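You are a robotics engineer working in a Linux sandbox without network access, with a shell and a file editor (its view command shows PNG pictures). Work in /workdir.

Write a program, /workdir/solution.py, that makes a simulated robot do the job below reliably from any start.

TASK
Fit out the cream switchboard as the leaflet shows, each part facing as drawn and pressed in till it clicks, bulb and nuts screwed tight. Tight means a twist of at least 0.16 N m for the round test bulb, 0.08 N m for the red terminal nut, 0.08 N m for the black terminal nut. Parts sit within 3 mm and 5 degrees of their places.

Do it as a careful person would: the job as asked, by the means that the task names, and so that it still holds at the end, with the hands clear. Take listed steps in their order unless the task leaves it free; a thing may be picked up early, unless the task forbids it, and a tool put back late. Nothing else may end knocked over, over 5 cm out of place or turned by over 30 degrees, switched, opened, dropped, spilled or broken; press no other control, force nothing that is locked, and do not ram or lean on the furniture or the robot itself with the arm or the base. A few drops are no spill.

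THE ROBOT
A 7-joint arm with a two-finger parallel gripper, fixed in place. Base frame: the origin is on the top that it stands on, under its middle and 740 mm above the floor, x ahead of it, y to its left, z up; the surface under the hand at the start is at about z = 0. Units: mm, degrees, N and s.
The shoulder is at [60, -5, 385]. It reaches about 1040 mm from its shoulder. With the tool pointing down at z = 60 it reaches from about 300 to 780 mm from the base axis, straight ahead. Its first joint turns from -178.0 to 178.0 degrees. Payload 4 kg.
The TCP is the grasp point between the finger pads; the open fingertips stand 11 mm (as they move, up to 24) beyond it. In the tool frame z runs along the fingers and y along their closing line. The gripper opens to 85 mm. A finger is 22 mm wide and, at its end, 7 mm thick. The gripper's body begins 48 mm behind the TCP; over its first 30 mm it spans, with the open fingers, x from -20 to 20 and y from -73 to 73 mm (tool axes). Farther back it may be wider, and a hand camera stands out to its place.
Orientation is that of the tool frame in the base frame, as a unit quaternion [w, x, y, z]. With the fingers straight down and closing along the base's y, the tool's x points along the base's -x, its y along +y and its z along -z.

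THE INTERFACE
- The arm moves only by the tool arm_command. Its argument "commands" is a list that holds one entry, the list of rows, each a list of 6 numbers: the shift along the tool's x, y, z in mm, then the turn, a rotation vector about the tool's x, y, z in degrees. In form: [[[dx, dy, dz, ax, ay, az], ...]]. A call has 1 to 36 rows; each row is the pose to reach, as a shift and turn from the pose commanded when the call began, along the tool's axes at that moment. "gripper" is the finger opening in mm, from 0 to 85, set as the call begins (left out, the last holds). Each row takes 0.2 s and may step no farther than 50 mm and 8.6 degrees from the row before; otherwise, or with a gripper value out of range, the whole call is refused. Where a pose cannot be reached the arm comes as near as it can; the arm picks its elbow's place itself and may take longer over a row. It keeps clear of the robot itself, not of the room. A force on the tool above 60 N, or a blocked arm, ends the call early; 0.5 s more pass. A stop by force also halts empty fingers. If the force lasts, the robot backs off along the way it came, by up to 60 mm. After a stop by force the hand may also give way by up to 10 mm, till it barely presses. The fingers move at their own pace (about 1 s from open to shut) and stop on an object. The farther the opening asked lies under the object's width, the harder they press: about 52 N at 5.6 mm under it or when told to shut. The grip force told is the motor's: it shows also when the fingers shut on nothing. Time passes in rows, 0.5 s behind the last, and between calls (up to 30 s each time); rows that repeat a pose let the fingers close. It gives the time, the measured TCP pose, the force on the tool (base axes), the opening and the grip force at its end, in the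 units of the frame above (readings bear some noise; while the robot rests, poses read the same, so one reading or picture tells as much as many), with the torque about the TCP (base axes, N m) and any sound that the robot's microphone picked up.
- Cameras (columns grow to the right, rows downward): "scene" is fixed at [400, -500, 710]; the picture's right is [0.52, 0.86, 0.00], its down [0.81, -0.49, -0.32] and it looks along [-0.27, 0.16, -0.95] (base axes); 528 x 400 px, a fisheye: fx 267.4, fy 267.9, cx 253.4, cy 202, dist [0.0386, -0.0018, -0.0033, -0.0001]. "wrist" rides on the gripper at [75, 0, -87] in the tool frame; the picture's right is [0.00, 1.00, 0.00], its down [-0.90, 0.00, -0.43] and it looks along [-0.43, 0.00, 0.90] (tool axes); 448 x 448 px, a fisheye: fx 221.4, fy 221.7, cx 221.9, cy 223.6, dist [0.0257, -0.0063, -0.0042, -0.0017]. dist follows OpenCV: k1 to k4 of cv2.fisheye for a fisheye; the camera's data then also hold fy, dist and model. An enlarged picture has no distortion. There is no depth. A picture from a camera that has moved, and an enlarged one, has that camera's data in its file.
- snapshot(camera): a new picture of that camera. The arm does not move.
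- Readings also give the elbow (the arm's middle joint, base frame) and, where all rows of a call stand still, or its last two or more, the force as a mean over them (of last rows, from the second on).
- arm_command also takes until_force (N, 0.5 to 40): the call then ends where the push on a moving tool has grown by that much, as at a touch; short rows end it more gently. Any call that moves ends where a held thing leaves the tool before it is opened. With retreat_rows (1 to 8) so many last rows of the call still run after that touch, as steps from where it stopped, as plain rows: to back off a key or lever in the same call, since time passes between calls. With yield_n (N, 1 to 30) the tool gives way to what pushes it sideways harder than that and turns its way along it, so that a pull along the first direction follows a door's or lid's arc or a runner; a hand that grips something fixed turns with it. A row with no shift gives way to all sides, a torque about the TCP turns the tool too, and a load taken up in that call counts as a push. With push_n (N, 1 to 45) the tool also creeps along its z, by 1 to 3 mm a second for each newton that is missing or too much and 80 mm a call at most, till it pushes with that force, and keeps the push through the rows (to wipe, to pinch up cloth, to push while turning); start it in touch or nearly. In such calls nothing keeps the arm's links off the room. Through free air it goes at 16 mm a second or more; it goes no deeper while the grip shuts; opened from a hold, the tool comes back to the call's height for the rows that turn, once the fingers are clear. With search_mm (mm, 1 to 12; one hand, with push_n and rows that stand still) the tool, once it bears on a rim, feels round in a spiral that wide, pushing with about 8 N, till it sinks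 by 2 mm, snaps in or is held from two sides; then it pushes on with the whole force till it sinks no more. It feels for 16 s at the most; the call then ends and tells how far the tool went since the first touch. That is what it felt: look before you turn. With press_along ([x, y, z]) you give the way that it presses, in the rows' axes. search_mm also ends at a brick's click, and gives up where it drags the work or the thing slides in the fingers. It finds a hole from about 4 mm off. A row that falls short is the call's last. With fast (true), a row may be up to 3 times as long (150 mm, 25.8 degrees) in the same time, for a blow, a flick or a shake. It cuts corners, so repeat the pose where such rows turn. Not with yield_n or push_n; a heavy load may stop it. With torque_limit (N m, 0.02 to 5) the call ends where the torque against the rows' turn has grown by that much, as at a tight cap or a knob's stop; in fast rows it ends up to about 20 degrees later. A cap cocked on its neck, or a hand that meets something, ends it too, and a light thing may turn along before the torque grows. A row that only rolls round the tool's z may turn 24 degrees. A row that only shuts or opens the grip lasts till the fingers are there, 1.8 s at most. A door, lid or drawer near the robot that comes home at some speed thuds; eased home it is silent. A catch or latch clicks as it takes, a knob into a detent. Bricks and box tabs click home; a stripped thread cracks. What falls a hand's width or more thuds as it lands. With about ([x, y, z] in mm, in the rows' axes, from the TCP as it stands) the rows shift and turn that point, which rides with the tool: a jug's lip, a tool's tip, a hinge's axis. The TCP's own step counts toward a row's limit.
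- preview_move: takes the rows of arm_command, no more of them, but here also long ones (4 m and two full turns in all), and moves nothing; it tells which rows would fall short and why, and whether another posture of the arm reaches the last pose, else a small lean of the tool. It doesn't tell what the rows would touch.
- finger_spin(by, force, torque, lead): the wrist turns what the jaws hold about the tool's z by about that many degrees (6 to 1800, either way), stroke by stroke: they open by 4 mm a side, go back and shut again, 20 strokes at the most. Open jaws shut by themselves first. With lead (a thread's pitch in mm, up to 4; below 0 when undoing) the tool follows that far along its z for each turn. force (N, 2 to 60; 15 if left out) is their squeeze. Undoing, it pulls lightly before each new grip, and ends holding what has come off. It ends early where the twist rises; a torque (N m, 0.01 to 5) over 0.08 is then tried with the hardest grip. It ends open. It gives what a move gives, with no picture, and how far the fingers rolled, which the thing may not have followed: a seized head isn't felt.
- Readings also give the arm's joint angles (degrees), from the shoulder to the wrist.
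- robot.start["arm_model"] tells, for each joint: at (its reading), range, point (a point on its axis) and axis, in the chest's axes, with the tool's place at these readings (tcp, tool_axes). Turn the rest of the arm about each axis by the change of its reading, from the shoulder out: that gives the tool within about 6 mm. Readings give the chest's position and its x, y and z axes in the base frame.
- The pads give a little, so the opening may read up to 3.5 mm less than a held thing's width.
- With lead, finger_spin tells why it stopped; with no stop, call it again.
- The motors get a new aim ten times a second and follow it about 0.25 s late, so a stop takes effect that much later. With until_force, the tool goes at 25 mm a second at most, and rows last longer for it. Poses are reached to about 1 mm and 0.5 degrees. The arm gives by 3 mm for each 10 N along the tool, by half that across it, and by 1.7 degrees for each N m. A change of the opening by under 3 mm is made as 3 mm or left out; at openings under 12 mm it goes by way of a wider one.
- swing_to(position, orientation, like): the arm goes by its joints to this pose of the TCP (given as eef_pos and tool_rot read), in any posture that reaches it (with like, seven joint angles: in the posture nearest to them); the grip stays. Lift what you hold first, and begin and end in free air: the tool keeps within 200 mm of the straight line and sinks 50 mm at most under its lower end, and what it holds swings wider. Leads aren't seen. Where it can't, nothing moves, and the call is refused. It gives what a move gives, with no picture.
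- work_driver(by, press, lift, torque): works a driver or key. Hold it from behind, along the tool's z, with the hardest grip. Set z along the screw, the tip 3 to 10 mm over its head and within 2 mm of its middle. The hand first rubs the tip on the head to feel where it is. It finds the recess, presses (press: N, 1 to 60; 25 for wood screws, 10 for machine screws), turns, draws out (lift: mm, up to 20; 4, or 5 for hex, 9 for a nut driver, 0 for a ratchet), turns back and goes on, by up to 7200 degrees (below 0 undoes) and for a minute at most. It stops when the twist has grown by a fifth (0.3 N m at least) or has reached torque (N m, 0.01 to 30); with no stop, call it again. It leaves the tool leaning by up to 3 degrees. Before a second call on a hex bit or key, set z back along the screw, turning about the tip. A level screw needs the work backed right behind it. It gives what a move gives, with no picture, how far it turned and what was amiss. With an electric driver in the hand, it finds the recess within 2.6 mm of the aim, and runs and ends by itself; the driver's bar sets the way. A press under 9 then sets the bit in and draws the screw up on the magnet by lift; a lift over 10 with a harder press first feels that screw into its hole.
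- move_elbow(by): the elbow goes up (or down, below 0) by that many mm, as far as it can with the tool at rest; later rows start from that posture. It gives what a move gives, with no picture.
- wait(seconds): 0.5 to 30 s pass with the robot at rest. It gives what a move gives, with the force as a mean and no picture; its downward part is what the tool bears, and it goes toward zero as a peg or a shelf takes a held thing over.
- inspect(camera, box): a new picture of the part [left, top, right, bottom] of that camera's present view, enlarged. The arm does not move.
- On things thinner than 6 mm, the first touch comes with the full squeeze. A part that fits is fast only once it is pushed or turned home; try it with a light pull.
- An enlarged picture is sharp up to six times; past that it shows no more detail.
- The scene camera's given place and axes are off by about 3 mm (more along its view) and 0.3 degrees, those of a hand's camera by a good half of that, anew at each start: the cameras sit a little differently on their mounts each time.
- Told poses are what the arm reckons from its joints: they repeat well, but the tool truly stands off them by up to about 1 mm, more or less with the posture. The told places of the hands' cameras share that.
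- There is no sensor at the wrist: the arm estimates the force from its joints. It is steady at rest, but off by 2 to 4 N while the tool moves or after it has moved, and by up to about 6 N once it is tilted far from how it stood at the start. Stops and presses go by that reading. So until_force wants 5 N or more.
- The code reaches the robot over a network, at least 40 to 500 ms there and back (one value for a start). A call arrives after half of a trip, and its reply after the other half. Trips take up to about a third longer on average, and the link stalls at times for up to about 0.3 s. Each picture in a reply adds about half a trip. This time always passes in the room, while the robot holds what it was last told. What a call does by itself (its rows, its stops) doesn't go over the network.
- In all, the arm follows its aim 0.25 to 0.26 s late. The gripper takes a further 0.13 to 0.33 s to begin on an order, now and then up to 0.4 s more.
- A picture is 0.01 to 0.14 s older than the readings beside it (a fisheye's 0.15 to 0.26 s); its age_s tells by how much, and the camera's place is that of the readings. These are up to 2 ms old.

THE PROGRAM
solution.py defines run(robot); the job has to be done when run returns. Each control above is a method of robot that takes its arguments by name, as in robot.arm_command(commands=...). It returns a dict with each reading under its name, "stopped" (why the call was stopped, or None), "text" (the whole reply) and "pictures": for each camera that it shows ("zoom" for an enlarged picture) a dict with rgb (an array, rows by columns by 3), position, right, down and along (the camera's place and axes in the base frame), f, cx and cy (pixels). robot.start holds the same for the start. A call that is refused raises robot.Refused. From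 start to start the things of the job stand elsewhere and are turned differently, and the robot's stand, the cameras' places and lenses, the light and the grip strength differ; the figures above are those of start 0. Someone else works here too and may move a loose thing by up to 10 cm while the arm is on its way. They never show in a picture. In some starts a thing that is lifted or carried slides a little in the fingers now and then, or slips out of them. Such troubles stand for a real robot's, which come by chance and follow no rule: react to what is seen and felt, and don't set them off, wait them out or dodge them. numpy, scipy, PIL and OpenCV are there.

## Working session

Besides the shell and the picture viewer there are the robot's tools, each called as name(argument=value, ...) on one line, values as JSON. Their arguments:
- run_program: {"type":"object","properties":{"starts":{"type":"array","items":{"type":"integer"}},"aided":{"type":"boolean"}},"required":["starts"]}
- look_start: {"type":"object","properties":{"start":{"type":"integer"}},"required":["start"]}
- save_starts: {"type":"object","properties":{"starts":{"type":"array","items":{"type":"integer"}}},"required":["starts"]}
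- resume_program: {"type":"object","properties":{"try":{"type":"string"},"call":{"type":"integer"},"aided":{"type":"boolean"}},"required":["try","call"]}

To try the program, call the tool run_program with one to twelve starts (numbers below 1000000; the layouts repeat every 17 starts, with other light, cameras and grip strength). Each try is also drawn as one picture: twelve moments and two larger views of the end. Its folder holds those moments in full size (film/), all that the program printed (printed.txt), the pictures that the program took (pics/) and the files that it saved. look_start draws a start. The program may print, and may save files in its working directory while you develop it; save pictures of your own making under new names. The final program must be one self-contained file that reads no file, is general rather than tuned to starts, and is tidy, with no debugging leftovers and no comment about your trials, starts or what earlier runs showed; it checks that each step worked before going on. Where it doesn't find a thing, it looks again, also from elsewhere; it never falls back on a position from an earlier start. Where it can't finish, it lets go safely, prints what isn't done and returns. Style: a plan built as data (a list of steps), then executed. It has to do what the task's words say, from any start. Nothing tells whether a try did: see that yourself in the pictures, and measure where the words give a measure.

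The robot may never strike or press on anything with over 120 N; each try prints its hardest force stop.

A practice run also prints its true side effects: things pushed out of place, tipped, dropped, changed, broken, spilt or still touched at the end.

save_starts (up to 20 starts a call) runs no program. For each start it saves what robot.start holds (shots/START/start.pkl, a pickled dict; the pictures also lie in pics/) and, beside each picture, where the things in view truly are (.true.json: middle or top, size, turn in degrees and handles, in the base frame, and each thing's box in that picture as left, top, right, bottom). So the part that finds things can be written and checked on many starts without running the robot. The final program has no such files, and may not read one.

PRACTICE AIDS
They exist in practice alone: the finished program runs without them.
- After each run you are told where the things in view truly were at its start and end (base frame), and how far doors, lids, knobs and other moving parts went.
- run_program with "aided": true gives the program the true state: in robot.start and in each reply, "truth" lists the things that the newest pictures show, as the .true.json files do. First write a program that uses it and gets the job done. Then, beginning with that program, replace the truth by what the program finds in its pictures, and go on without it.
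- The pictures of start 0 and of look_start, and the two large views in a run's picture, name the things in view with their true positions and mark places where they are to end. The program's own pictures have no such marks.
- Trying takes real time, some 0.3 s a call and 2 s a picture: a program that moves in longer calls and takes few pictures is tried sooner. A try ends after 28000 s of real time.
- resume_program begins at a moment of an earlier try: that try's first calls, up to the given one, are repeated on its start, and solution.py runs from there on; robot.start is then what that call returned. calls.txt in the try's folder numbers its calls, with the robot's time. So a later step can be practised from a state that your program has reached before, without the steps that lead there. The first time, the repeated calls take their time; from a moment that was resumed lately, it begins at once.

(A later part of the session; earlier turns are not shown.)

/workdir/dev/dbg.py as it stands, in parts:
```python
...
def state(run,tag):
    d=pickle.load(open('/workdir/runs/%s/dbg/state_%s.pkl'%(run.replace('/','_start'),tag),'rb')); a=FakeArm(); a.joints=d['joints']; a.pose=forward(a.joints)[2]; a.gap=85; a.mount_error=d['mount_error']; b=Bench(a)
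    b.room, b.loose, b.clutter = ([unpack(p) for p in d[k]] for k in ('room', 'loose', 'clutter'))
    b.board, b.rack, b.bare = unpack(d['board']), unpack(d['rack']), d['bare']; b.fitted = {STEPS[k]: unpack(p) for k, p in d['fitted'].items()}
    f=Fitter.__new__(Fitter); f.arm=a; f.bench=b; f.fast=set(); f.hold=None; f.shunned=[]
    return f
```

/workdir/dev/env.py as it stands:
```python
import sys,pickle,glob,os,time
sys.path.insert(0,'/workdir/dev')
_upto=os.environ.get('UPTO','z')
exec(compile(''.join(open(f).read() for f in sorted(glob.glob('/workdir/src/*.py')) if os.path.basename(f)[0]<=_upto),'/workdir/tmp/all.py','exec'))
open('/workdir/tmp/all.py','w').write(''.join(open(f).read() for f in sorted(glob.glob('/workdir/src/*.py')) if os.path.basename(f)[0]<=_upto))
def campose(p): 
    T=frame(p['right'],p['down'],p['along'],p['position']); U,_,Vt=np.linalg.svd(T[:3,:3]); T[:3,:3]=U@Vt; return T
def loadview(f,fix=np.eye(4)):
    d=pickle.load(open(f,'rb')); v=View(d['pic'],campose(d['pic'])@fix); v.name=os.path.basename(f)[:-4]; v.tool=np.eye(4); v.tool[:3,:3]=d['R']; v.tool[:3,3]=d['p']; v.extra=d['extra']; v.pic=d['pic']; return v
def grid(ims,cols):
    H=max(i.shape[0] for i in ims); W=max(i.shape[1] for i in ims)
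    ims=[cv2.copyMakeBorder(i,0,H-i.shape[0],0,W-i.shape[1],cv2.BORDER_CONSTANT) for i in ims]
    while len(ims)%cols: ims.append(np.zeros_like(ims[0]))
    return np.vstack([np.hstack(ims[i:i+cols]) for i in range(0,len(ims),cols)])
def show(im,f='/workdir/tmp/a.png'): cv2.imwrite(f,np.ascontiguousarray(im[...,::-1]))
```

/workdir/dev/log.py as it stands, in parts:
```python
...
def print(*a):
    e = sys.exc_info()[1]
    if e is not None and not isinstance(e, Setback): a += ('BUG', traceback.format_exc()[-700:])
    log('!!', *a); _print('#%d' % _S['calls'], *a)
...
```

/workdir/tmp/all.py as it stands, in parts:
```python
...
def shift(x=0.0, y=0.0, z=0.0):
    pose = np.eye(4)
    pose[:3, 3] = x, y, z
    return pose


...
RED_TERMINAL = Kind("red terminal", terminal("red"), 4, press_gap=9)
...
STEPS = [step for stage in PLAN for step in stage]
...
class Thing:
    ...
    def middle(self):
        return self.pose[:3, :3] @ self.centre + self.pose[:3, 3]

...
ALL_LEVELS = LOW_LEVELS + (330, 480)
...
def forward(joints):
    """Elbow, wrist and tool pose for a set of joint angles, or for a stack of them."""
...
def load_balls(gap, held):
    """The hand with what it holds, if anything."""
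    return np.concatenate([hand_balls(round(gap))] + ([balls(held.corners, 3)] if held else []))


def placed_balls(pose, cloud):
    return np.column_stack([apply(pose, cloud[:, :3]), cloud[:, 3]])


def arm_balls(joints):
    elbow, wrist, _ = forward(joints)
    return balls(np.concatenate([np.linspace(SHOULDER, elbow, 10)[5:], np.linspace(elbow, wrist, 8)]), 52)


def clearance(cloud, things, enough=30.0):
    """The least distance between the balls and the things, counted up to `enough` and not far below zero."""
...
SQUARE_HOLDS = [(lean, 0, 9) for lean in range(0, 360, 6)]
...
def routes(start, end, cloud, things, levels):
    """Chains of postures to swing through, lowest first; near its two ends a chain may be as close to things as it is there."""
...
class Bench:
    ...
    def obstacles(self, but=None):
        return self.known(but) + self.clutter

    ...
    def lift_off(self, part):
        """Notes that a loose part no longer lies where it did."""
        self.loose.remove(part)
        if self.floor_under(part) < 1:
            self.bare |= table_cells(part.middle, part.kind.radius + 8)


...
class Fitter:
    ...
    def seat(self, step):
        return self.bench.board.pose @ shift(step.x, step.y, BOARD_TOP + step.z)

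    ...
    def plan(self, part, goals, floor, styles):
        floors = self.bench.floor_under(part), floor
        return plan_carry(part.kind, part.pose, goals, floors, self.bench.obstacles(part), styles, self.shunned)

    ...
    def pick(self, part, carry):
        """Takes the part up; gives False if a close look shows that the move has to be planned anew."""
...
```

View /workdir/tmp/a.png

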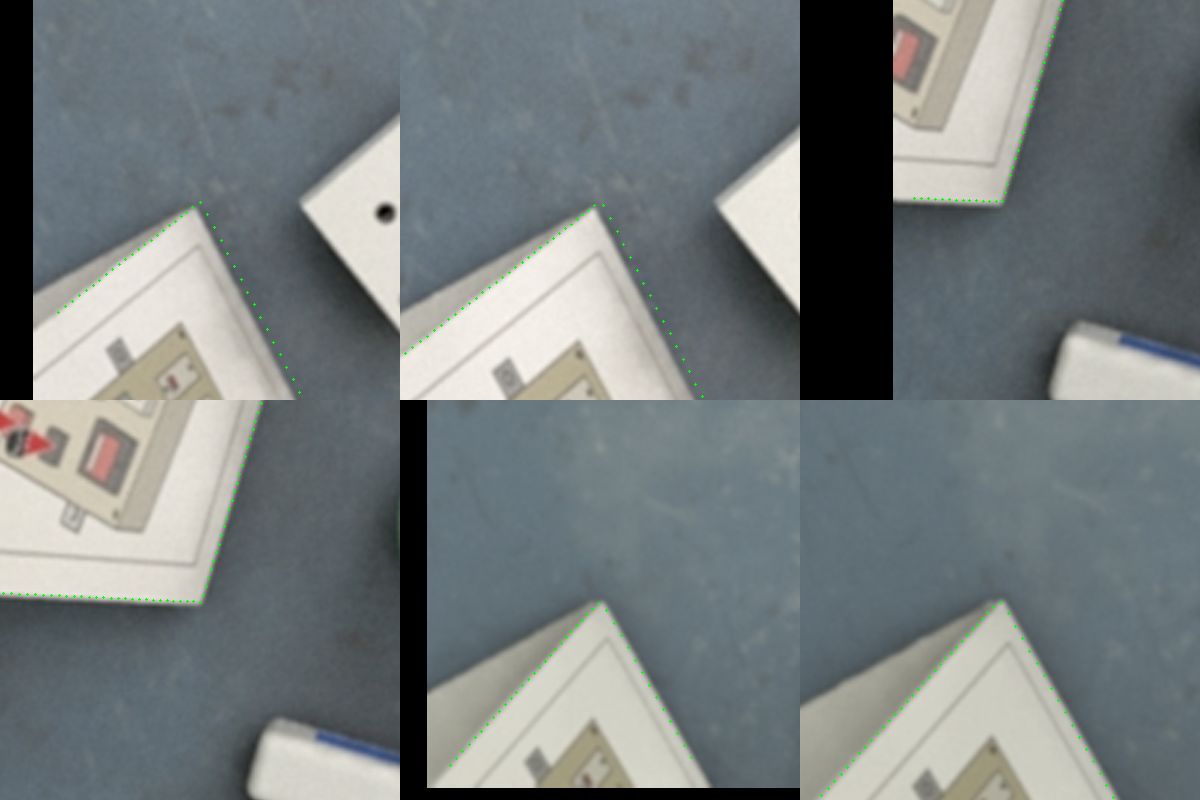

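```bash
cd /workdir/dev && export OMP_NUM_THREADS=1 OPENBLAS_NUM_THREADS=1 && cat > t20.py <<'E'
from dbg import *
np.set_printoptions(suppress=True,linewidth=200)
f=state('034/5','05'); b=f.bench
part=[q for q in b.loose if q.kind is RED_TERMINAL][0]; b.lift_off(part); part=replace(part,pose=shift(0,460,14),doubt=2.); b.loose.append(part)
a=np.array([56.,66,-4,117,91,-57,3]); e=np.array([90.,54,-1,84,-10,58,-24])
names=['table','robot','walls','leaflet','board','rack']; ob=b.obstacles(); cloud=load_balls(29,None)
nm=lambda k: names[k] if k<6 else (ob[k].kind.name if ob[k].kind else 'clutter')
def worst(j):
    T=forward(j)[2]; c=[(clearance(placed_balls(T,cloud),[t],30),'hand',nm(k)) for k,t in enumerate(ob)]+[(clearance(arm_balls(j),[t],30),'arm',nm(k)) for k,t in enumerate(ob)]
    m=min(c); return (round(m[0]),)+m[1:]
print(worst(a),worst(e)); print([(t.middle.round(),t.half.round()) for t in b.clutter])
print(next(routes(a,e,cloud,ob,ALL_LEVELS),None))
for way,shape in [(arc,(0,0,0)),(arc,(175,0,0)),(arc,(230,1,0)),(arc,(330,1,1)),(detour,(175,0.5,0)),(detour,(330,0.5,-35))]:
    ch=way(a,e,*shape); P=np.concatenate([np.linspace(p,q,4)[:-1] for p,q in zip(ch,ch[1:])]); w=[worst(j) for j in P]; k=min(range(len(w)),key=lambda k:w[k]); print(way.__name__,shape,len(P),k,w[k],P[k].round(),forward(P[k])[2][:3,3].round())
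E
python3 t20.py
```

```text
(30, 'arm', 'black nut') (30, 'arm', 'black nut')
[(array([ 614., -355.,   43.]), array([29., 37., 43.])), (array([581., 670.,  35.]), array([22., 33., 35.])), (array([650., 710.,  34.]), array([32., 29., 34.])), (array([612., 631.,  32.]), array([30., 17., 32.])), (array([665., 666.,  29.]), array([21., 28., 29.])), (array([599., 720.,  26.]), array([24., 20., 26.]))]
[array([ 47.68317405,  49.28938803,  -2.76147892, 130.97494671,  71.04779272, -33.86210999,  -2.4       ]), array([ 59.70760537,  40.90807782,  -2.31942301, 130.99915231,  50.70299148, -10.40612581,  -7.8       ]), array([ 71.53842062,  40.43726646,  -1.86665825, 121.98692194,  30.34481233,  12.92739331, -13.2       ]), array([ 77.7361834 ,  44.90251936,  -1.25283471, 105.95455978,  10.26334814,  35.67952175, -18.6       ]), array([ 90.,  54.,  -1.,  84., -10.,  58., -24.])]
arc (0, 0, 0) 12 6 (1, 'arm', 'robot') [ 92.  42.  -4. 121.  40.   1. -10.] [ 10. 459.  98.]
arc (175, 0, 0) 18 12 (-41, 'arm', 'robot') [ 99.  34.  -3. 109.  15.  30. -17.] [  8. 463. 175.]
arc (230, 1, 0) 24 21 (-21, 'arm', 'robot') [ 90.  36.  -1.  91. -10.  59. -24.] [  6. 468. 230.]
arc (330, 1, 1) 24 21 (-34, 'arm', 'robot') [ 90.  23.  -1.  94. -10.  59. -24.] [  6. 468. 330.]
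detour (175, 0.5, 0) 15 12 (19, 'arm', 'robot') [ 80.  43.  -2. 102.   7.  39. -20.] [142. 440. 128.]
detour (330, 0.5, -35) 24 20 (24, 'arm', 'robot') [ 68.  35.  -2. 105.   7.  39. -20.] [232. 414. 180.]
```

```bash
cd /workdir/dev && export OMP_NUM_THREADS=1 OPENBLAS_NUM_THREADS=1 && cat >> t20.py <<'E'
print('---')
step=STEPS[5]; seat=f.seat(step); c=f.plan(part,seat@part.kind.spins,seat[2,3],SQUARE_HOLDS); e=c.pick.joints; print(e.round(),c.pick.cost,worst(e))
print(next(routes(a,e,cloud,ob,ALL_LEVELS),None))
for way,shape in [(arc,(0,0,0)),(arc,(175,0,0)),(arc,(230,1,0)),(arc,(330,1,1)),(detour,(175,0.5,0)),(detour,(330,0.5,-35))]:
    ch=way(a,e,*shape); P=np.concatenate([np.linspace(p,q,4)[:-1] for p,q in zip(ch,ch[1:])]); w=[worst(j) for j in P]; k=min(range(len(w)),key=lambda k:w[k]); print(way.__name__,shape,len(P),k,w[k],P[k].round(),forward(P[k])[2][:3,3].round())
E
python3 t20.py | sed -n '/---/,$p'; sed -n '/^ *58[0-9] /,/^ *612 /p' ../runs/034_start5/log.txt | cut -c1-220; grep -E "^ *4(0[7-9]|1[0-7]) " ../runs/034_start5/calls.txt
```

```text
---
[ 97.  46.   0. 103.   0.  31.  83.] 0.8892044295501317 (7, 'arm', 'robot')
None
arc (0, 0, 0) 9 6 (-2, 'arm', 'robot') [ 95.  42.  -2. 120.  30.   2.  56.] [  5. 456.  98.]
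arc (175, 0, 0) 15 9 (-44, 'arm', 'robot') [ 95.  30.  -2. 125.  30.   2.  56.] [  5. 456. 175.]
arc (230, 1, 0) 21 18 (-55, 'arm', 'robot') [ 97.  26.   0. 110.   0.  32.  83.] [  0. 460. 230.]
arc (330, 1, 1) 21 19 (-56, 'arm', 'robot') [ 97.  23.   0. 110.   0.  32.  83.] [ -2. 472. 259.]
detour (175, 0.5, 0) 15 13 (-5, 'arm', 'robot') [ 87.  41.  -1. 112.  10.  22.  74.] [ 97. 449. 117.]
detour (330, 0.5, -35) 24 22 (-10, 'arm', 'robot') [ 87.  39.  -0. 110.   6.  26.  77.] [ 95. 456. 133.]
   583 #406 dbg/107_hand_red_terminal e0.86 d(tool) [-0.1  0.2 -0.1] [-0.  -0.1  0. ] gap 20.0
   584 #407   target [ 17.2 449.4  31.6] at [ 17.  449.6  36.9] rot [ 0.4 -0.1 -0.2]
   588 #410 plan red terminal 4 w20 hold 1.9 pick 0.9 (0) put 1.5 (0) at [337. 285.  45.] 0.5s
   609 #416 !! red terminal: there is no free way for the arm
   611 #417 plan red terminal 4 w20 hold 1.9 pick 0.9 (0) put 1.5 (0) at [337. 285.  45.] 0.7s
   632 #423 !! red terminal: there is no free way for the arm
   633 #424 plan red terminal 4 w20 hold 1.9 pick 0.9 (0) put 1.5 (0) at [337. 285.  45.] 0.6s
   654 #430 !! red terminal: there is no free way for the arm
   656 #431 plan red terminal 4 w20 hold 1.9 pick 0.9 (0) put 1.5 (0) at [337. 285.  45.] 0.5s
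   697 #461 !! red terminal: there is no free way for the arm
   698 #462 plan red terminal 4 w20 hold 3.9 pick 0.5 (18) put 1.7 (18) at [337. 285.  45.] 1.5s
   702 #464    REFUSED swing_to [  47.   45.   23.    3.   73. -115. -126.] [ 58.  -8.  17. 143.  58. -72. -99.] it found no way there; nothing moved
   702 #464    REFUSED swing_to [  47.   45.   23.    3.   73. -115. -126.] [  53.   18.   20.   73.   66.  -93. -113.] it found no way there; nothing moved
   705 #465    REFUSED swing_to [  49.   31.   20.   39.   71. -104. -119.] [  53.   18.   20.   73.   66.  -93. -113.] it found no way there; nothing moved
   725 #474   travel to [  4. 466. 103.] [ 90.  54.  -1.  84. -10.  58. -24.]
   727 #477 dbg/108_confirm_red_terminal red terminal r0 [ -0.4 460.2  18.1] p0.81 e0.84 s1.00 x0.00 ok d [-0.4  0.2  0.1] [-0.   0.2 -0.1]
   739 #483   travel to [337. 292. 135.] [ 54.  44.  -1. 100.  14.  51.  25.]
   741 #486 dbg/109_hand_red_terminal e0.91 d(tool) [-0.6  0.9 -0.3] [ 0.1 -0.4  0. ] gap 20.0
   741 #487 dbg/110_board 
   741 #487   goal shift [ 0.29 -1.16 -0.17] [ 0.   -0.   -0.02]
   746 #491 dbg/111_hand_red_terminal e0.90 d(tool) [0.1 0.1 0.1] [ 0.2  0.1 -0.1] gap 20.0
   747 #492   target [336.  292.3  74.5] at [335.5 292.   91.7] rot [0.1 0.3 0. ]
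   747 #493    arm_command {'until_force': 8.0} [336.2, 292.7, 76.3] F [-0.9, 1.7, 1.3] gap 20.0 heard None | stopped in row 6: FORCE's line, as far along as the tool got {}
   749 #494    arm_command {'until_force': 8.0} [336.5, 292.9, 76.3] F [-0.5, 1.3, 1.1] gap 20.0 heard None | stopped in row 2: FORCE's line, as far along as the tool got {}
   750 #495    arm_command {'push_n': 20} [336.7, 293.3, 76.1] F [-3.4, -1.6, 21.4] gap 20.0 heard None |  {}
   753 #496    arm_command {'push_n': 34} [336.5, 293.0, 74.4] F [-4.9, -3.0, 32.7] gap 20.0 heard snap |  {}
   760 #500 dbg/112_board 
   760 #500   goal shift [ 0.28 -1.17 -0.04] [ 0.   -0.   -0.02]
   760 #501 dbg/113_seat_red_terminal e0.92 h 0.3
   760 #501 ===== 6 piano switch
   760 #501 plan piano switch 48 w54 hold 2.6 pick 1.0 (30) put 1.8 (60) at [ 330. -180.   14.] 0.6s
   772 #507   travel to [ 199. -302.   88.] [-51.  52.   1. 105.  18.  51.  15.]
   774 #510 dbg/114_confirm_piano_switch piano switch r2 [ 185.3 -298.    11.7] p0.82 e0.92 s1.00 x0.00 ok d [-1.6 -1.   0.2] [0.4 0.6 0.1]
   791 #519   travel to [ 316. -188.   89.] [-86.  67.  -0. 125. 109. -55.  12.]
   793 #522 dbg/115_hand_piano_switch e0.97 d(tool) [0.6 0.3 0.4] [-0.4  0.2 -0.1] gap 53.9
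   798 #526 dbg/116_hand_piano_switch e0.91 d(tool) [-0.1  0.3 -0.2] [-0.1 -0.  -0.2] gap 53.9
   800 #527   target [ 314.  -188.7   29. ] at [ 313.7 -189.    34.2] rot [-0.1 -0.1 -0.2]
   800 #528    arm_command {'until_force': 5} [315.3, -188.2, 29.0] F [-1.2, 3.3, 1.3] gap 53.9 heard None | stopped in row 3: FORCE's line, as far along as the tool got {}
   801 #529    arm_command {'until_force': 5} [314.4, -188.7, 28.8] F [-1.3, 4.2, 1.4] gap 53.9 heard None | stopped in row 2: FORCE's line, as far along as the tool got {}
   805 #531 plan piano switch 1 w23 hold 3.7 pick 0.5 (18) put 2.2 (18) at [217.  23.  45.] 0.3s
   815 #535   travel to [ 334. -187.  104.] [-39.  44.   1. 112. -10.  41. -11.]
   817 #538 dbg/117_confirm_piano_switch piano switch r0 [ 329.5 -179.3   15.9] p0.86 e0.92 s1.00 x0.01 ok d [-0.5  0.7  0.3] [-0.2 -0.2  0.2]
   830 #546   travel to [224.  23. 135.] [  4.  32.  -0. 141.  -4.  25.  -1.]
   833 #550 dbg/118_hand_piano_switch e0.94 d(tool) [ 1.   0.3 -1.6] [-0.3  0.   0. ] gap 22.9
   833 #551 dbg/119_board 
   833 #551   goal shift [-0.73 -0.54  0.28] [ 0.    0.   -0.03]
   838 #555 dbg/120_hand_piano_switch e0.93 d(tool) [ 0.2 -0.   0.3] [-0.1  0.1  0.1] gap 22.9
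   839 #556   target [222.2  22.7  74. ] at [222.4  23.3  91.1] rot [ 0.1 -0.2  0.1]
   839 #557    arm_command {'until_force': 8.0} [222.2, 22.3, 75.9] F [0.0, 1.3, -0.7] gap 22.9 heard None | stopped in row 6: FORCE's line, as far along as the tool got {}
   841 #558    arm_command {'until_force': 8.0} [222.2, 22.3, 75.9] F [0.0, 1.5, -0.8] gap 22.9 heard None | stopped in row 2: FORCE's line, as far along as the tool got {}
   842 #559    arm_command {'push_n': 20} [222.6, 22.6, 74.7] F [1.1, 1.3, 20.1] gap 22.9 heard snap |  {}
   849 #563 dbg/121_board 
   849 #563   goal shift [-0.79 -0.44  0.02] [ 0.   -0.   -0.03]
   849 #564 dbg/122_seat_piano_switch e0.96 h 0.7
   849 #564 ===== 7 piano switch
   849 #564 plan piano switch 48 w54 hold 2.0 pick 2.2 (24) put 3.7 (66) at [ 330. -180.   14.] 0.5s
   858 #569   travel to [ 456. -210.   86.] [-18.  57.   1.  85.  15.  59.  25.]
   860 #572 dbg/123_confirm_piano_switch piano switch r2 [ 446.  -214.2   11.6] p0.62 e0.88 s1.00 x0.00 ok d [-0.5 -1.3  0.1] [-0.4 -0.1  0.5]
   878 #580   travel to [ 317. -188.   86.] [-88.  72.   1. 121. 112. -61.  13.]
   880 #583 dbg/124_hand_piano_switch e0.97 d(tool) [0.2 0.4 0. ] [ 0.1 -0.4 -0.1] gap 53.9
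   886 #589 dbg/125_hand_piano_switch e0.84 d(tool) [ 0.  -0.2 -0.1] [-0.1  0.   0.1] gap 53.9
   888 #590   target [ 316.8 -187.3   26.1] at [ 316.6 -187.1   31. ] rot [-0.  -0.2  0.2]
   888 #591    arm_command {'until_force': 5} [316.8, -187.1, 26.3] F [-1.6, 3.8, 2.4] gap 53.9 heard None | stopped in row 3: FORCE's line, as far along as the tool got {}
   889 #592    arm_command {'until_force': 5} [316.7, -187.1, 26.2] F [-1.6, 3.9, 2.2] gap 53.9 heard None | stopped in row 2: FORCE's line, as far along as the tool got {}
   893 #594 plan piano switch 1 w54 hold 4.0 pick 0.8 (30) put 2.0 (30) at [217.  61.  45.] 0.4s
   903 #599   travel to [ 337. -176.   99.] [-14.  49.   0. 112.  28.  46.  19.]
   905 #602 dbg/126_confirm_piano_switch piano switch r0 [ 330.  -180.8   15.9] p0.71 e0.89 s1.00 x0.01 ok d [-0.  -0.8  0.3] [-0.3 -0.5  0.5]
   920 #611   travel to [216.  69. 130.] [ 54.  39.  -1. 139.  34.  32.   2.]
   922 #614 dbg/127_hand_piano_switch e0.95 d(tool) [-0.2  0.6 -0.1] [ 0.1 -0.4 -0.2] gap 53.9
   922 #615 dbg/128_board 
   922 #615   goal shift [ 0.27 -0.35  0.11] [ 0.   -0.   -0.01]
   927 #619 dbg/129_hand_piano_switch e0.86 d(tool) [ 0.1  0.2 -0.1] [ 0.1 -0.1 -0. ] gap 53.9
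   928 #620   target [216.2  68.6  70.9] at [216.2  69.1  88.3] rot [ 0.2  0.2 -0.1]
   928 #621    arm_command {'until_force': 8.0} [216.8, 68.1, 72.6] F [-0.5, 2.5, 1.4] gap 53.9 heard None | stopped in row 6: FORCE's line, as far along as the tool got {}
   930 #622    arm_command {'until_force': 8.0} [216.7, 68.0, 72.6] F [-0.1, 2.0, 0.6] gap 53.9 heard None | stopped in row 2: FORCE's line, as far along as the tool got {}
   931 #623    arm_command {'push_n': 20} [216.6, 67.9, 72.1] F [0.4, 4.3, 20.6] gap 53.9 heard None |  {}
   934 #624    arm_command {'push_n': 34} [216.2, 68.1, 69.3] F [0.1, 6.7, 32.7] gap 53.9 heard snap |  {}
   941 #628 dbg/130_board 
   941 #628   goal shift [ 0.42 -0.67  0.3 ] [0.   0.   0.01]
   941 #629 dbg/131_seat_piano_switch e0.90 h 0.5
   941 #629 ===== 8 piano switch
   941 #629 plan piano switch 48 w54 hold 2.5 pick 1.3 (36) put 1.5 (54) at [ 330. -180.   14.] 0.4s
   949 #634   travel to [ 183. -123.   87.] [-13.  51.   0. 134.  34.  32.  -3.]
   951 #637 dbg/132_confirm_piano_switch piano switch r2 [ 167.8 -130.2   11.8] p0.75 e0.87 s1.00 x0.00 ok d [-1.2 -2.3  0.3] [-0.3  0.8  0.4]
   967 #645   travel to [ 316. -188.   90.] [-83.  62.   0. 128. 105. -51.  12.]
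   969 #648 dbg/133_hand_piano_switch e0.98 d(tool) [0.3 0.4 0.2] [-0.1  0.5 -0.1] gap 53.9
   974 #652 dbg/134_hand_piano_switch e0.98 d(tool) [-0.1  0.2 -0.2] [-0.   0.1 -0. ] gap 53.9
   975 #653   target [ 316.2 -187.4   31.2] at [ 316.7 -187.7   36.8] rot [ 0.3  0.  -0.2]
   975 #654    arm_command {'until_force': 5} [316.0, -187.9, 31.2] F [-1.9, 5.1, 1.1] gap 53.9 heard None | stopped in row 4: FORCE's line, as far along as the tool got {}
   976 #655    arm_command {'until_force': 5} [316.0, -188.1, 31.2] F [-1.9, 5.1, 1.2] gap 53.9 heard None | stopped in row 2: FORCE's line, as far along as the tool got {}
   980 #657 plan piano switch 1 w54 hold 3.8 pick 0.7 (24) put 1.8 (24) at [217.  99.  45.] 0.4s
   989 #662   travel to [ 337. -176.  100.] [-16.  45.   0. 116.  28.  39.  22.]
   991 #665 dbg/135_confirm_piano_switch piano switch r0 [ 329.4 -181.5   15.9] p0.69 e0.83 s1.00 x0.01 ok d [-0.6 -1.5  0.3] [-0.4  0.   0. ]
  1007 #674   travel to [216. 107. 130.] [ 55.  36.  -1. 138.  29.  30.   6.]
  1010 #678 dbg/136_hand_piano_switch e0.94 d(tool) [-0.4  1.  -0.3] [ 0.  -0.2 -0.3] gap 53.9
  1010 #679 dbg/137_board 
  1010 #679   goal shift [ 0.55 -0.52  0.15] [ 0.    0.   -0.01]
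  1015 #683 dbg/138_hand_piano_switch e0.86 d(tool) [ 0.3 -0.2 -0. ] [-0.1  0.6 -0.1] gap 53.9
  1016 #684   target [216.6 106.5  71.1] at [217.2 106.8  87.9] rot [-0.2 -0.3 -0.1]
  1016 #685    arm_command {'until_force': 8.0} [216.6, 106.6, 72.7] F [-1.0, 2.4, 0.5] gap 53.9 heard None | stopped in row 6: FORCE's line, as far along as the tool got {}
  1018 #686    arm_command {'until_force': 8.0} [216.6, 106.6, 72.7] F [-0.7, 2.4, 0.8] gap 53.9 heard None | stopped in row 2: FORCE's line, as far along as the tool got {}
  1019 #687    arm_command {'push_n': 20} [216.2, 106.7, 71.4] F [0.0, 4.2, 18.0] gap 53.9 heard snap |  {}
  1026 #691 dbg/139_board 
  1026 #691   goal shift [ 0.31 -0.5   0.09] [ 0.    0.   -0.01]
  1026 #692 dbg/140_seat_piano_switch e0.94 h 0.4
  1026 #692 ===== 9 piano switch
  1026 #692 plan piano switch 48 w54 hold 2.6 pick 1.0 (30) put 1.9 (60) at [ 330. -180.   14.] 0.6s
  1039 #700   travel to [ 314. -311.   88.] [-63.  56.   1.  91. -20.  60. -20.]
  1041 #703 dbg/141_confirm_piano_switch piano switch r2 [ 316.4 -297.7   11.8] p0.85 e0.87 s1.00 x0.01 ok d [-0.4  0.6  0.3] [-0.1  0.4  0.6]
  1058 #711   travel to [ 330. -163.   89.] [  22.   68.    2.  131. -100.  -53.  -21.]
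  1060 #714 dbg/142_hand_piano_switch e0.95 d(tool) [ 0.  -0.1 -0.1] [ 0.2 -0.5 -0.3] gap 53.9
  1065 #718 dbg/143_hand_piano_switch e0.92 d(tool) [-0.1 -0.  -0.1] [ 0.  -0.3 -0. ] gap 53.9
  1066 #719   target [ 329.9 -163.4   28.7] at [ 329.8 -163.2   33.4] rot [ 0.2 -0.  -0.1]
  1072 #723 plan piano switch 1 w54 hold 3.7 pick 0.9 (18) put 1.6 (18) at [217. 137.  45.] 0.3s
  1080 #728   travel to [ 330. -187.  100.] [-46.  43.   1. 118. -23.  34. -22.]
  1082 #731 dbg/144_confirm_piano_switch piano switch r0 [ 329.3 -179.4   15.8] p0.87 e0.83 s1.00 x0.02 ok d [-0.7  0.6  0.2] [0.2 0.1 0.3]
  1100 #741   travel to [216. 144. 131.] [ 56.  34.  -1. 137.  24.  27.  11.]
  1102 #744 dbg/145_hand_piano_switch e0.94 d(tool) [0.3 0.8 0.1] [-0.   0.  -0.3] gap 53.9
  1102 #745 dbg/146_board 
  1102 #745   goal shift [ 0.22 -0.25  0.29] [ 0. -0. -0.]
  1106 #749 dbg/147_hand_piano_switch e0.92 d(tool) [ 0.  -0.1 -0.1] [-0.   0.1 -0.1] gap 53.9
  1108 #750   target [216.4 143.3  71.6] at [216.2 142.6  88.9] rot [-0.2  0.1 -0.1]
  1108 #751    arm_command {'until_force': 8.0} [216.3, 142.8, 73.0] F [-0.1, 0.6, 0.0] gap 53.9 heard None | stopped in row 6: FORCE's line, as far along as the tool got {}
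  1109 #752    arm_command {'until_force': 8.0} [216.3, 142.7, 73.0] F [-0.1, 0.6, -0.3] gap 53.9 heard None | stopped in row 2: FORCE's line, as far along as the tool got {}
  1110 #753    arm_command {'push_n': 20} [216.5, 142.6, 72.7] F [0.0, 0.9, 19.9] gap 53.9 heard None |  {}
  1113 #754    arm_command {'push_n': 34} [216.1, 142.5, 71.2] F [-1.1, 1.7, 33.8] gap 53.9 heard snap |  {}
  1121 #758 dbg/148_board 
  1121 #758   goal shift [ 0.16 -0.55  0.21] [ 0. -0.  0.]
  1121 #759 dbg/149_seat_piano_switch e0.96 h 0.4
  1121 #759 ===== 10 pilot lamp
  1121 #759 plan pilot lamp 48 w54 hold 2.6 pick 1.0 (30) put 2.0 (60) at [ 330. -190.   14.] 1.8s
  1132 #766   travel to [516. 415.  88.] [56. 67. -1. 61. 34. 64. 58.]
  1134 #769 dbg/150_confirm_pilot_lamp pilot lamp r2 [525.  405.9  11.8] p0.20 e0.91 s1.00 x0.00 ok d [ 0.2 -0.7  0.3] [-0.3 -0.1 -0.2]
  1159 #783   travel to [ 322. -204.   89.] [-73.  67.   1. 101. 137. -69.  -9.]
  1161 #786 dbg/151_hand_pilot_lamp e0.93 d(tool) [0.4 0.7 0.3] [ 0.1 -0.7  0.1] gap 53.9
  1166 #790 dbg/152_hand_pilot_lamp e0.85 d(tool) [-0.1 -0.  -0.1] [ 0.1 -0.   0.1] gap 53.9
  1168 #791   target [ 320.4 -205.    28.5] at [ 320.4 -205.5   33. ] rot [-0.1 -0.2 -0.2]
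  1168 #792    arm_command {'until_force': 5} [320.8, -205.2, 28.2] F [-1.1, 1.7, 0.5] gap 53.9 heard None | stopped in row 3: FORCE's line, as far along as the tool got {}
  1169 #793    arm_command {'until_force': 5} [320.6, -205.2, 28.1] F [-1.2, 2.0, -0.4] gap 53.9 heard None | stopped in row 2: FORCE's line, as far along as the tool got {}
  1173 #795 plan pilot lamp 2 w54 hold 2.5 pick 1.1 (12) put 1.9 (12) at [217. 177.  45.] 0.6s
  1188 #801   travel to [ 328. -192.   99.] [-46.  40.   1. 127. -36.  20. -39.]
  1190 #804 dbg/153_confirm_pilot_lamp pilot lamp r0 [ 330.  -188.9   16.5] p0.54 e0.85 s1.00 x0.01 ok d [0.  1.1 0. ] [-0.7  0.5 -0.1]
  1207 #814   travel to [217. 180. 131.] [ 56.  32.  -2. 136.  18.  23.  15.]
  1209 #817 dbg/154_hand_pilot_lamp e0.94 d(tool) [0.4 1.  0.2] [ 0.   0.1 -0.1] gap 53.9
  1209 #818 dbg/155_board 
  1209 #818   goal shift [ 0.32 -0.37  0.13] [-0.   -0.    0.01]
  1214 #822 dbg/156_hand_pilot_lamp e0.88 d(tool) [-0.3  0.1 -0.2] [-0.2  0.1  0.2] gap 53.9
  1215 #823   target [216.1 179.9  70.4] at [215.6 179.9  87.4] rot [ 0.1 -0.1  0.2]
  1215 #824    arm_command {'until_force': 8.0} [216.3, 179.0, 71.5] F [-1.0, 2.3, 1.7] gap 53.9 heard None | stopped in row 6: FORCE's line, as far along as the tool got {}
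  1217 #825    arm_command {'until_force': 8.0} [216.2, 179.1, 71.5] F [-0.3, 1.7, 0.8] gap 53.9 heard None | stopped in row 2: FORCE's line, as far along as the tool got {}
< truncated lines 161-189 >
....31  0.17  0.11] [ 0.   -0.    0.01]
  1299 #885 dbg/168_hand_main_switch e0.85 d(tool) [-0.3  0.2 -0.2] [ 0.1  0.3 -0.2] gap 53.9
  1300 #886   target [216.8 269.3  69.3] at [216.7 270.   85.7] rot [0.3 0.1 0.3]
  1300 #887    arm_command {'until_force': 8.0} [216.3, 269.5, 70.9] F [1.3, 1.6, 1.8] gap 53.9 heard None | stopped in row 6: FORCE's line, as far along as the tool got {}
  1302 #888    arm_command {'until_force': 8.0} [216.3, 269.5, 70.9] F [0.7, 0.8, 0.7] gap 53.9 heard None | stopped in row 2: FORCE's line, as far along as the tool got {}
  1303 #889    arm_command {'push_n': 20} [216.4, 269.8, 69.5] F [-0.7, -0.7, 20.7] gap 53.9 heard snap |  {}
  1310 #893 dbg/169_board 
  1310 #893   goal shift [-0.31  0.36  0.11] [ 0.   -0.    0.01]
  1310 #894 dbg/170_seat_main_switch e0.89 h 0.2
  1310 #894 ===== 13 regulator knob
  1310 #894 plan regulator knob 1 w24 hold 2.7 pick 1.0 (18) put 1.3 (18) at [311.  28.  57.] 0.4s
  1322 #902   travel to [ 251. -112.   91.] [-32.  42.   1. 132.  -4.  24.  -0.]
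  1324 #905 dbg/171_confirm_regulator_knob regulator knob r0 [ 244.1 -109.     9. ] p0.90 e0.92 s1.00 x0.00 ok d [-1.1 -1.3  0. ] [-0.1 -0.   1.3]
  1338 #912   travel to [311.  36. 149.] [ 27.  30.   0. 136.  37.  27.  28.]
  1340 #915 dbg/172_hand_regulator_knob e0.96 d(tool) [-0.4  0.8 -0.3] [-0.1  0.   0.1] gap 23.5
  1340 #916 dbg/173_board 
  1340 #916   goal shift [-0.13 -0.63  0.09] [ 0.    0.   -0.06]
  1344 #920 dbg/174_hand_regulator_knob e0.96 d(tool) [0.  0.3 0.1] [ 0.   0.1 -0.1] gap 23.5
  1346 #921   target [309.7  35.5  89. ] at [309.8  35.3 103.3] rot [-0.4 -0.1 -0. ]
  1346 #922    arm_command {'until_force': 8.0} [310.1, 35.3, 90.7] F [-0.8, 2.8, 0.5] gap 23.5 heard None | stopped in row 6: FORCE's line, as far along as the tool got {}
  1347 #923    arm_command {'until_force': 8.0} [310.2, 35.3, 90.7] F [-0.5, 3.2, 0.4] gap 23.5 heard None | stopped in row 2: FORCE's line, as far along as the tool got {}
  1348 #924    arm_command {'push_n': 20} [310.1, 35.3, 89.1] F [-1.0, 3.4, 21.3] gap 23.5 heard snap |  {}
  1356 #928 dbg/175_board 
  1356 #928   goal shift [-0.04 -0.78  0.24] [ 0.    0.   -0.05]
  1356 #929 dbg/176_seat_regulator_knob e0.95 h 0.2
  1356 #929 ===== 14 fuse carrier
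  1356 #929 plan fuse carrier 48 w46 hold 2.5 pick 1.4 (30) put 2.0 (60) at [270. 530.  10.] 1.1s
  1372 #937   travel to [500. 531.  90.] [ 37.  74.  -1.  44. -31.  68. -73.]
  1374 #940 dbg/177_confirm_fuse_carrier fuse carrier r2 [487.7 542.3  10.5] p0.66 e0.98 s1.00 x0.00 ok d [-1.4 -0.2  0.5] [0.6 0.5 0.2]
  1394 #950   travel to [270. 511.  89.] [ 49.  67.   0. 125.  37. -70.   8.]
  1396 #953 dbg/178_hand_fuse_carrier e0.98 d(tool) [0.6 1.1 0.4] [0.  0.2 0. ] gap 46.1
  1401 #957 dbg/179_hand_fuse_carrier e0.86 d(tool) [-0.1 -0.  -0.2] [-0. -0. -0.] gap 46.1
  1402 #958   target [268.9 510.3  29.1] at [268.7 510.2  34.6] rot [ 0.2 -0.1 -0. ]
  1402 #959    arm_command {'until_force': 5} [269.3, 511.3, 29.1] F [-2.2, 0.6, -2.7] gap 46.1 heard None | stopped in row 4: FORCE's line, as far along as the tool got {}
  1408 #962 plan fuse carrier 2 w46 hold 2.1 pick 0.5 (6) put 1.0 (6) at [217. 221.  59.] 0.4s
  1419 #967   travel to [270. 533.  99.] [69. 58. -1. 71.  4. 56. 18.]
  1421 #970 dbg/180_confirm_fuse_carrier fuse carrier r0 [270.3 530.9  13.9] p0.75 e0.93 s1.00 x0.00 ok d [0.3 0.9 0.3] [0.7 0.  0.1]
  1434 #977   travel to [217. 224. 148.] [ 57.  29.  -2. 133.  10.  24.  23.]
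  1436 #980 dbg/181_hand_fuse_carrier e0.97 d(tool) [0.  1.2 0.1] [ 0.   0.5 -0. ] gap 46.1
  1436 #981 dbg/182_board 
  1436 #981   goal shift [ 0.57 -0.41  0.4 ] [ 0.   -0.    0.01]
  1441 #985 dbg/183_hand_fuse_carrier e0.96 d(tool) [-0.  -0.1 -0.1] [-0.1 -0.  -0.1] gap 46.1
  1442 #986   target [216.3 223.5  88.1] at [215.9 223.4 100.9] rot [ 0.3 -0.1  0.1]
  1442 #987    arm_command {'until_force': 8.0} [216.4, 223.7, 93.5] F [0.5, 1.5, 0.7] gap 46.1 heard None | stopped in row 4: FORCE's line, as far along as the tool got {}
  1444 #988    arm_command {'until_force': 8.0} [216.5, 223.7, 93.6] F [1.4, 2.1, 1.5] gap 46.1 heard None | stopped in row 3: FORCE's line, as far along as the tool got {}
  1445 #989    arm_command {'push_n': 20} [216.6, 223.4, 88.3] F [-0.4, 1.3, 20.1] gap 46.1 heard snap |  {}
  1452 #993 dbg/184_board 
  1452 #993   goal shift [ 0.52 -0.48  0.62] [ 0.   -0.    0.01]
  1452 #994 dbg/185_seat_fuse_carrier e0.97 h 0.4
  1452 #994 ===== 15 night lamp
  1452 #994 plan night lamp 48 none 0.1s
  1452 #994 plan night lamp 72 none 0.1s
  1452 #994 plan night lamp 34 w44 hold 1.3 pick 0.7 (6) put 0.4 (6) at [265. 469.  20.] 0.6s
  1459 #998   travel to [421. 308.  89.] [42. 50.  0. 94.  3. 41. 20.]
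  1461 #1001 dbg/186_confirm_night_lamp night lamp r2 [419.4 303.9  20.2] p0.70 e0.88 s1.00 x0.03 ok d [ 0.1 -1.6  0.2] [ 0.5 -0.1 -0.2]
  1474 #1009   travel to [262. 463.  90.] [66. 53.  0. 87. -1. 46. -5.]
  1476 #1012 dbg/187_hand_night_lamp e0.94 d(tool) [-0.3  0.5 -0.4] [-0.1  0.3  0. ] gap 44.1
  1482 #1016 dbg/188_hand_night_lamp e0.91 d(tool) [0.3 0.1 0.3] [ 0.  -0.2  0. ] gap 44.1
  1483 #1017   target [260.9 462.6  30. ] at [260.7 462.1  34.8] rot [-0.2 -0.1 -0.1]
  1483 #1018    arm_command {'until_force': 5} [261.4, 463.7, 30.5] F [-1.3, 1.7, 0.8] gap 44.1 heard None | stopped in row 3: FORCE's line, as far along as the tool got {}
  1484 #1019    arm_command {'until_force': 5} [261.5, 463.8, 30.5] F [-1.1, 1.7, 0.5] gap 44.1 heard None | stopped in row 2: FORCE's line, as far along as the tool got {}
  1488 #1021 plan night lamp 48 w44 hold 1.3 pick 1.9 (42) put 1.5 (48) at [ 50. 430.  14.] 0.6s
  1499 #1027   travel to [256. 454.  89.] [ 71.  55.   0. 135.  -9. -52.  -2.]
  1501 #1030 dbg/189_confirm_night_lamp night lamp r2 [260.8 461.3  20.1] p0.85 e0.86 s1.00 x0.00 ok d [0.8 1.3 0.1] [0.2 0.2 0.4]
  1521 #1041   travel to [ 59. 430.  92.] [ 61.  61.  -1.  97. -48.  60. -23.]
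  1523 #1044 dbg/190_hand_night_lamp e0.95 d(tool) [-0.7  0.4 -0.7] [-0.   0.2 -0.2] gap 44.1
  1528 #1048 dbg/191_hand_night_lamp e0.95 d(tool) [0.3 0.2 0.6] [0.  0.1 0. ] gap 44.1
  1529 #1049   target [ 59.2 430.6  31.9] at [ 58.6 430.3  36.3] rot [-0.1  0.1  0.1]
  1529 #1050    arm_command {'until_force': 5} [58.9, 430.6, 32.2] F [1.4, -1.4, -4.5] gap 44.1 heard None | stopped in row 3: FORCE's line, as far along as the tool got {}
  1530 #1051    arm_command {'until_force': 5} [58.9, 430.6, 32.2] F [1.5, -1.3, -4.1] gap 44.1 heard None | stopped in row 2: FORCE's line, as far along as the tool got {}
  1535 #1053 plan night lamp 1 w40 hold 1.8 pick 0.5 (6) put 0.8 (6) at [311. 156.  61.] 0.4s
  1540 #1056   travel to [ 50. 432. 104.] [ 91.  45.   1. 103.  -1.  37.  -0.]
  1542 #1059 dbg/192_confirm_night_lamp night lamp r0 [ 50.6 430.3  25.3] p0.78 e0.95 s1.00 x0.02 ok d [0.6 0.3 0.3] [-0.8 -0.1  0.2]
  1556 #1066   travel to [313. 155. 151.] [ 28.  30.  -0. 128.  -6.  27. -23.]
  1558 #1070 dbg/193_hand_night_lamp e0.90 d(tool) [0.1 0.3 0. ] [ 0.1 -0.  -0.3] gap 40.0
  1558 #1071 dbg/194_board 
  1558 #1071   goal shift [-0.55 -0.83  0.42] [-0.   -0.    0.01]
  1563 #1075 dbg/195_hand_night_lamp e0.90 d(tool) [ 0.2 -0.2  0. ] [-0.1  0.   0.2] gap 40.0
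  1564 #1076   target [311.7 155.5  91.2] at [312.5 155.5 108.1] rot [-0.1 -0.1  0.2]
  1564 #1077    arm_command {'until_force': 8.0} [311.3, 155.2, 92.6] F [-1.2, 1.7, 0.0] gap 40.0 heard None | stopped in row 6: FORCE's line, as far along as the tool got {}
  1566 #1078    arm_command {'until_force': 8.0} [311.4, 155.3, 92.6] F [-1.4, 1.6, -0.3] gap 40.0 heard None | stopped in row 2: FORCE's line, as far along as the tool got {}
  1567 #1079    arm_command {'push_n': 20} [311.6, 155.6, 91.3] F [-3.4, 0.2, 20.4] gap 40.0 heard snap |  {}
  1574 #1083 dbg/196_board 
  1574 #1083   goal shift [-0.17 -0.63  0.37] [-0.   -0.    0.01]
  1574 #1084 dbg/197_seat_night_lamp e0.90 h 0.6
  1574 #1084 ===== 16 black nut
  1574 #1084 plan black nut 12 w18 hold 1.7 pick 1.0 (0) put 0.8 (0) at [287. 285.  55.] 0.3s
  1584 #1087   travel to [ 422. -106.   92.] [-18.  42.  -1. 120.   2.  19.  89.]
  1586 #1090 dbg/198_confirm_black_nut black nut r0 [ 422.2 -106.7    9.8] p0.29 e0.76 s1.00 x0.00 ok d [ 0.3 -1.3  0. ] [0.1 0.2 1.5]
  1600 #1098   travel to [287. 285. 147.] [ 50.  33.  -2. 121.   2.  26.  97.]
  1602 #1101 dbg/199_hand_black_nut e0.95 d(tool) [-0.4  0.9  0.1] [-0.  -0.5 -0. ] gap 18.0
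  1602 #1102 dbg/200_board 
  1602 #1102   goal shift [ 0.21 -0.1   0.18] [ 0. -0. -0.]
  1606 #1106 dbg/201_hand_black_nut e0.95 d(tool) [-0.1  0.2 -0.1] [-0.1  0.   0. ] gap 18.0
  1607 #1107   target [285.8 284.4  86.4] at [286.  283.9 100.9] rot [ 0.1  0.2 -0.1]
  1607 #1108    arm_command {'until_force': 8.0} [286.2, 284.7, 92.6] F [0.2, 2.1, 0.0] gap 18.0 heard None | stopped in row 5: FORCE's line, as far along as the tool got {}
  1609 #1109    arm_command {'until_force': 8.0} [286.0, 284.6, 92.6] F [0.5, 1.9, -0.2] gap 18.0 heard None | stopped in row 3: FORCE's line, as far along as the tool got {}
  1610 #1110    finger_spin {'by': 720} [286.2, 284.6, 90.6] F [-0.5, 2.8, -1.6] gap 28.1 heard None |  {'fingers rolled': 720.0, 'strokes': 5}
  1659 #1111    finger_spin {'by': 720} [285.9, 284.5, 88.9] F [-1.8, 1.8, 0.1] gap 28.1 heard None |  {'fingers rolled': 720.0, 'strokes': 6}
  1719 #1112    finger_spin {'by': 720} [285.4, 284.9, 87.2] F [0.2, 2.0, -1.0] gap 28.4 heard None | the twist at the wrist rose to the torque asked for {'fingers rolled': 688.0, 'strokes': 7}
  1785 #1113    finger_spin {'by': 720} [285.2, 285.2, 87.2] F [0.7, 1.5, -1.6] gap 28.4 heard None | the twist at the wrist rose to the torque asked for {'fingers rolled': 2.0, 'strokes': 2}
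  1801 #1117 dbg/202_board 
  1801 #1117   goal shift [-0.37 -0.22  0.02] [-0.    0.    0.02]
  1801 #1118 dbg/203_seat_black_nut e0.94 h 1.0
  1801 #1118 ===== 17 red nut
  1801 #1118 plan red nut 12 w18 hold 1.7 pick 0.5 (0) put 0.5 (0) at [337. 285.  55.] 0.1s
  1806 #1122   travel to [460. 136.  91.] [ 19.  44.   1. 111.  -1.  25. -62.]
  1809 #1125 dbg/204_confirm_red_nut red nut r0 [459.  135.5   9.8] p0.90 e0.89 s1.00 x0.02 ok d [-0.9 -0.8 -0. ] [ 0.  -0.   3.2]
  1819 #1131   travel to [337. 285. 147.] [ 46.  35.   0. 115.  -0.  30. -46.]
  1821 #1134 dbg/205_hand_red_nut e0.91 d(tool) [0.2 0.5 0.1] [-0.1 -0.   0. ] gap 18.3
  1821 #1135 dbg/206_board 
  1821 #1135   goal shift [-0.41 -0.74 -0.09] [ 0.   -0.    0.01]
  1826 #1139 dbg/207_hand_red_nut e0.93 d(tool) [-0.2 -0.  -0.2] [-0.1 -0.  -0. ] gap 18.3
  1827 #1140   target [336.5 284.7  86.1] at [335.7 284.3 101.5] rot [ 0.2  0.2 -0.1]
  1827 #1141    arm_command {'until_force': 8.0} [336.1, 284.4, 92.5] F [0.1, 2.4, -1.3] gap 18.3 heard None | stopped in row 5: FORCE's line, as far along as the tool got {}
  1829 #1142    arm_command {'until_force': 8.0} [336.1, 284.7, 92.5] F [0.1, 2.2, -1.5] gap 18.3 heard None | stopped in row 3: FORCE's line, as far along as the tool got {}
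  1830 #1143    finger_spin {'by': 720} [336.3, 284.9, 91.6] F [0.0, 1.5, 0.0] gap 28.1 heard None |  {'fingers rolled': 720.0, 'strokes': 6}
  1888 #1144    finger_spin {'by': 720} [335.8, 285.0, 90.7] F [0.4, 1.4, -0.5] gap 28.1 heard None |  {'fingers rolled': 720.0, 'strokes': 6}
  1949 #1145    finger_spin {'by': 720} [336.4, 285.4, 89.1] F [-0.9, 1.3, -0.1] gap 28.4 heard None |  {'fingers rolled': 720.0, 'strokes': 7}
  2016 #1146    finger_spin {'by': 720} [336.2, 285.2, 89.0] F [0.9, 2.5, -1.5] gap 28.4 heard None | the twist at the wrist rose to the torque asked for {'fingers rolled': 2.0, 'strokes': 2}
  2031 #1150 dbg/208_board 
  2031 #1150   goal shift [-0.5  -0.8  -0.01] [-0. -0.  0.]
  2031 #1151 dbg/209_seat_red_nut e0.91 h 0.7
  2031 #1151 ===== 18 test bulb
  2035 #1153   travel to [334. 392. 463.] [53. 17. -3. 76.  1. 79. -1.]
  2036 #1155   big rack r0 [386.2 465.8  11.3] p0.78 e0.97 s1.00 x0.48 BAD -89.9
  2036 #1156   big rack r0 [386.4 465.5  11.3] p0.82 e0.97 s1.00 x0.15 ok -90.0
  2036 #1156 located rack [386.4 465.5  -0. ] -90.0 merit 1.64
  2036 #1156 plan test bulb 12 w45 hold 1.2 pick 1.1 (18) put 2.0 (60) at [386. 541.  27.] 0.1s
  2043 #1160   travel to [158. 574.  99.] [ 75.  68.  -2.  51.  -6.  78. -25.]
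  2045 #1163 dbg/210_confirm_test_bulb test bulb r2 [144.4 558.3  19.8] p0.85 e0.96 s1.00 x0.00 ok d [-1.  -0.6 -0.1] [ 0.2 -0.2 -0. ]
  2062 #1170   travel to [371. 540. 126.] [  86.   66.    1.   84.   77.   61. -145.]
  2064 #1174 dbg/211_hand_test_bulb e0.96 d(tool) [0.1 0.1 0.7] [0.2 0.1 0.3] gap 44.1
  2064 #1175   goal shift [-0.36 -0.78 -0.02] [ 0.  -0.  -0.1]
  2069 #1179 dbg/212_hand_test_bulb e0.96 d(tool) [-0.   0.   0.1] [0.2 0.  0.2] gap 44.1
  2070 #1180   target [369.5 540.2  66.9] at [370.1 539.8  84.3] rot [ 0.  -0.1 -0.2]
  2076 #1184 plan test bulb 12 w45 hold 1.2 pick 0.5 (0) put 0.6 (0) at [311. 222.  77.] 0.1s
  2094 #1190   travel to [386. 540. 136.] [ 57.  59.  -3.  62.   3.  60. 119.]
  2096 #1193 dbg/213_confirm_test_bulb test bulb r0 [387.3 541.4  44.6] p0.87 e0.99 s0.67 x0.01 ok d [1.4 1.6 0.3] [-0.   0.3  0.8]
  2110 #1200   travel to [311. 222. 186.] [ 42.  25.   0. 125.  -0.  30.  79.]
  2112 #1203 dbg/214_hand_test_bulb e0.94 d(tool) [ 0.4  0.8 -0.2] [ 1.1 -0.2  0. ] gap 44.1
  2112 #1204 dbg/215_board 
  2112 #1204   goal shift [ 0.57 -0.35  0.07] [ 0.    0.   -0.01]
  2116 #1208 dbg/216_hand_test_bulb e0.96 d(tool) [-0.1 -0.1 -0.1] [ 0.5  0.1 -0. ] gap 44.1
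  2118 #1209   target [312.4 221.5 125.6] at [312.2 220.5 144. ] rot [-0.2  0.1 -0.1]
  2118 #1210    arm_command {'until_force': 8.0} [311.3, 220.2, 136.1] F [-1.3, 1.7, 0.9] gap 44.1 heard None | stopped in row 4: FORCE's line, as far along as the tool got {}
  2119 #1211    arm_command {'until_force': 8.0} [311.3, 220.3, 136.1] F [-1.9, 0.5, 1.1] gap 44.1 heard None | stopped in row 2: FORCE's line, as far along as the tool got {}
  2120 #1212    finger_spin {'by': 720} [310.6, 221.5, 129.1] F [0.5, 2.4, -2.0] gap 64.4 heard None |  {'fingers rolled': 720.0, 'strokes': 5}
  2172 #1213    finger_spin {'by': 720} [310.7, 221.8, 125.5] F [-0.8, 2.5, -1.7] gap 64.4 heard None | the twist at the wrist rose to the torque asked for {'fingers rolled': 339.0, 'strokes': 5}
  2215 #1214    finger_spin {'by': 720} [310.2, 221.8, 125.7] F [-0.2, 2.5, -1.4] gap 64.4 heard None | the twist at the wrist rose to the torque asked for {'fingers rolled': 2.0, 'strokes': 2}
  2231 #1218 dbg/217_board 
  2231 #1218   goal shift [-0.4  -0.6   0.11] [-0. -0. -0.]
  2231 #1219 dbg/218_seat_test_bulb e0.99 h 0.1
  2234 #1220 !! The switchboard is fitted out.
  2234 #1220 end; cpu 154
407 583.8 s arm_command
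408 585.0 s arm_command
409 586.1 s arm_command
410 588.1 s arm_command
411 589.9 s arm_command
412 593.8 s arm_command
413 597.5 s arm_command
414 601.2 s arm_command
415 604.9 s arm_command
416 608.9 s arm_command
417 610.8 s arm_command
```

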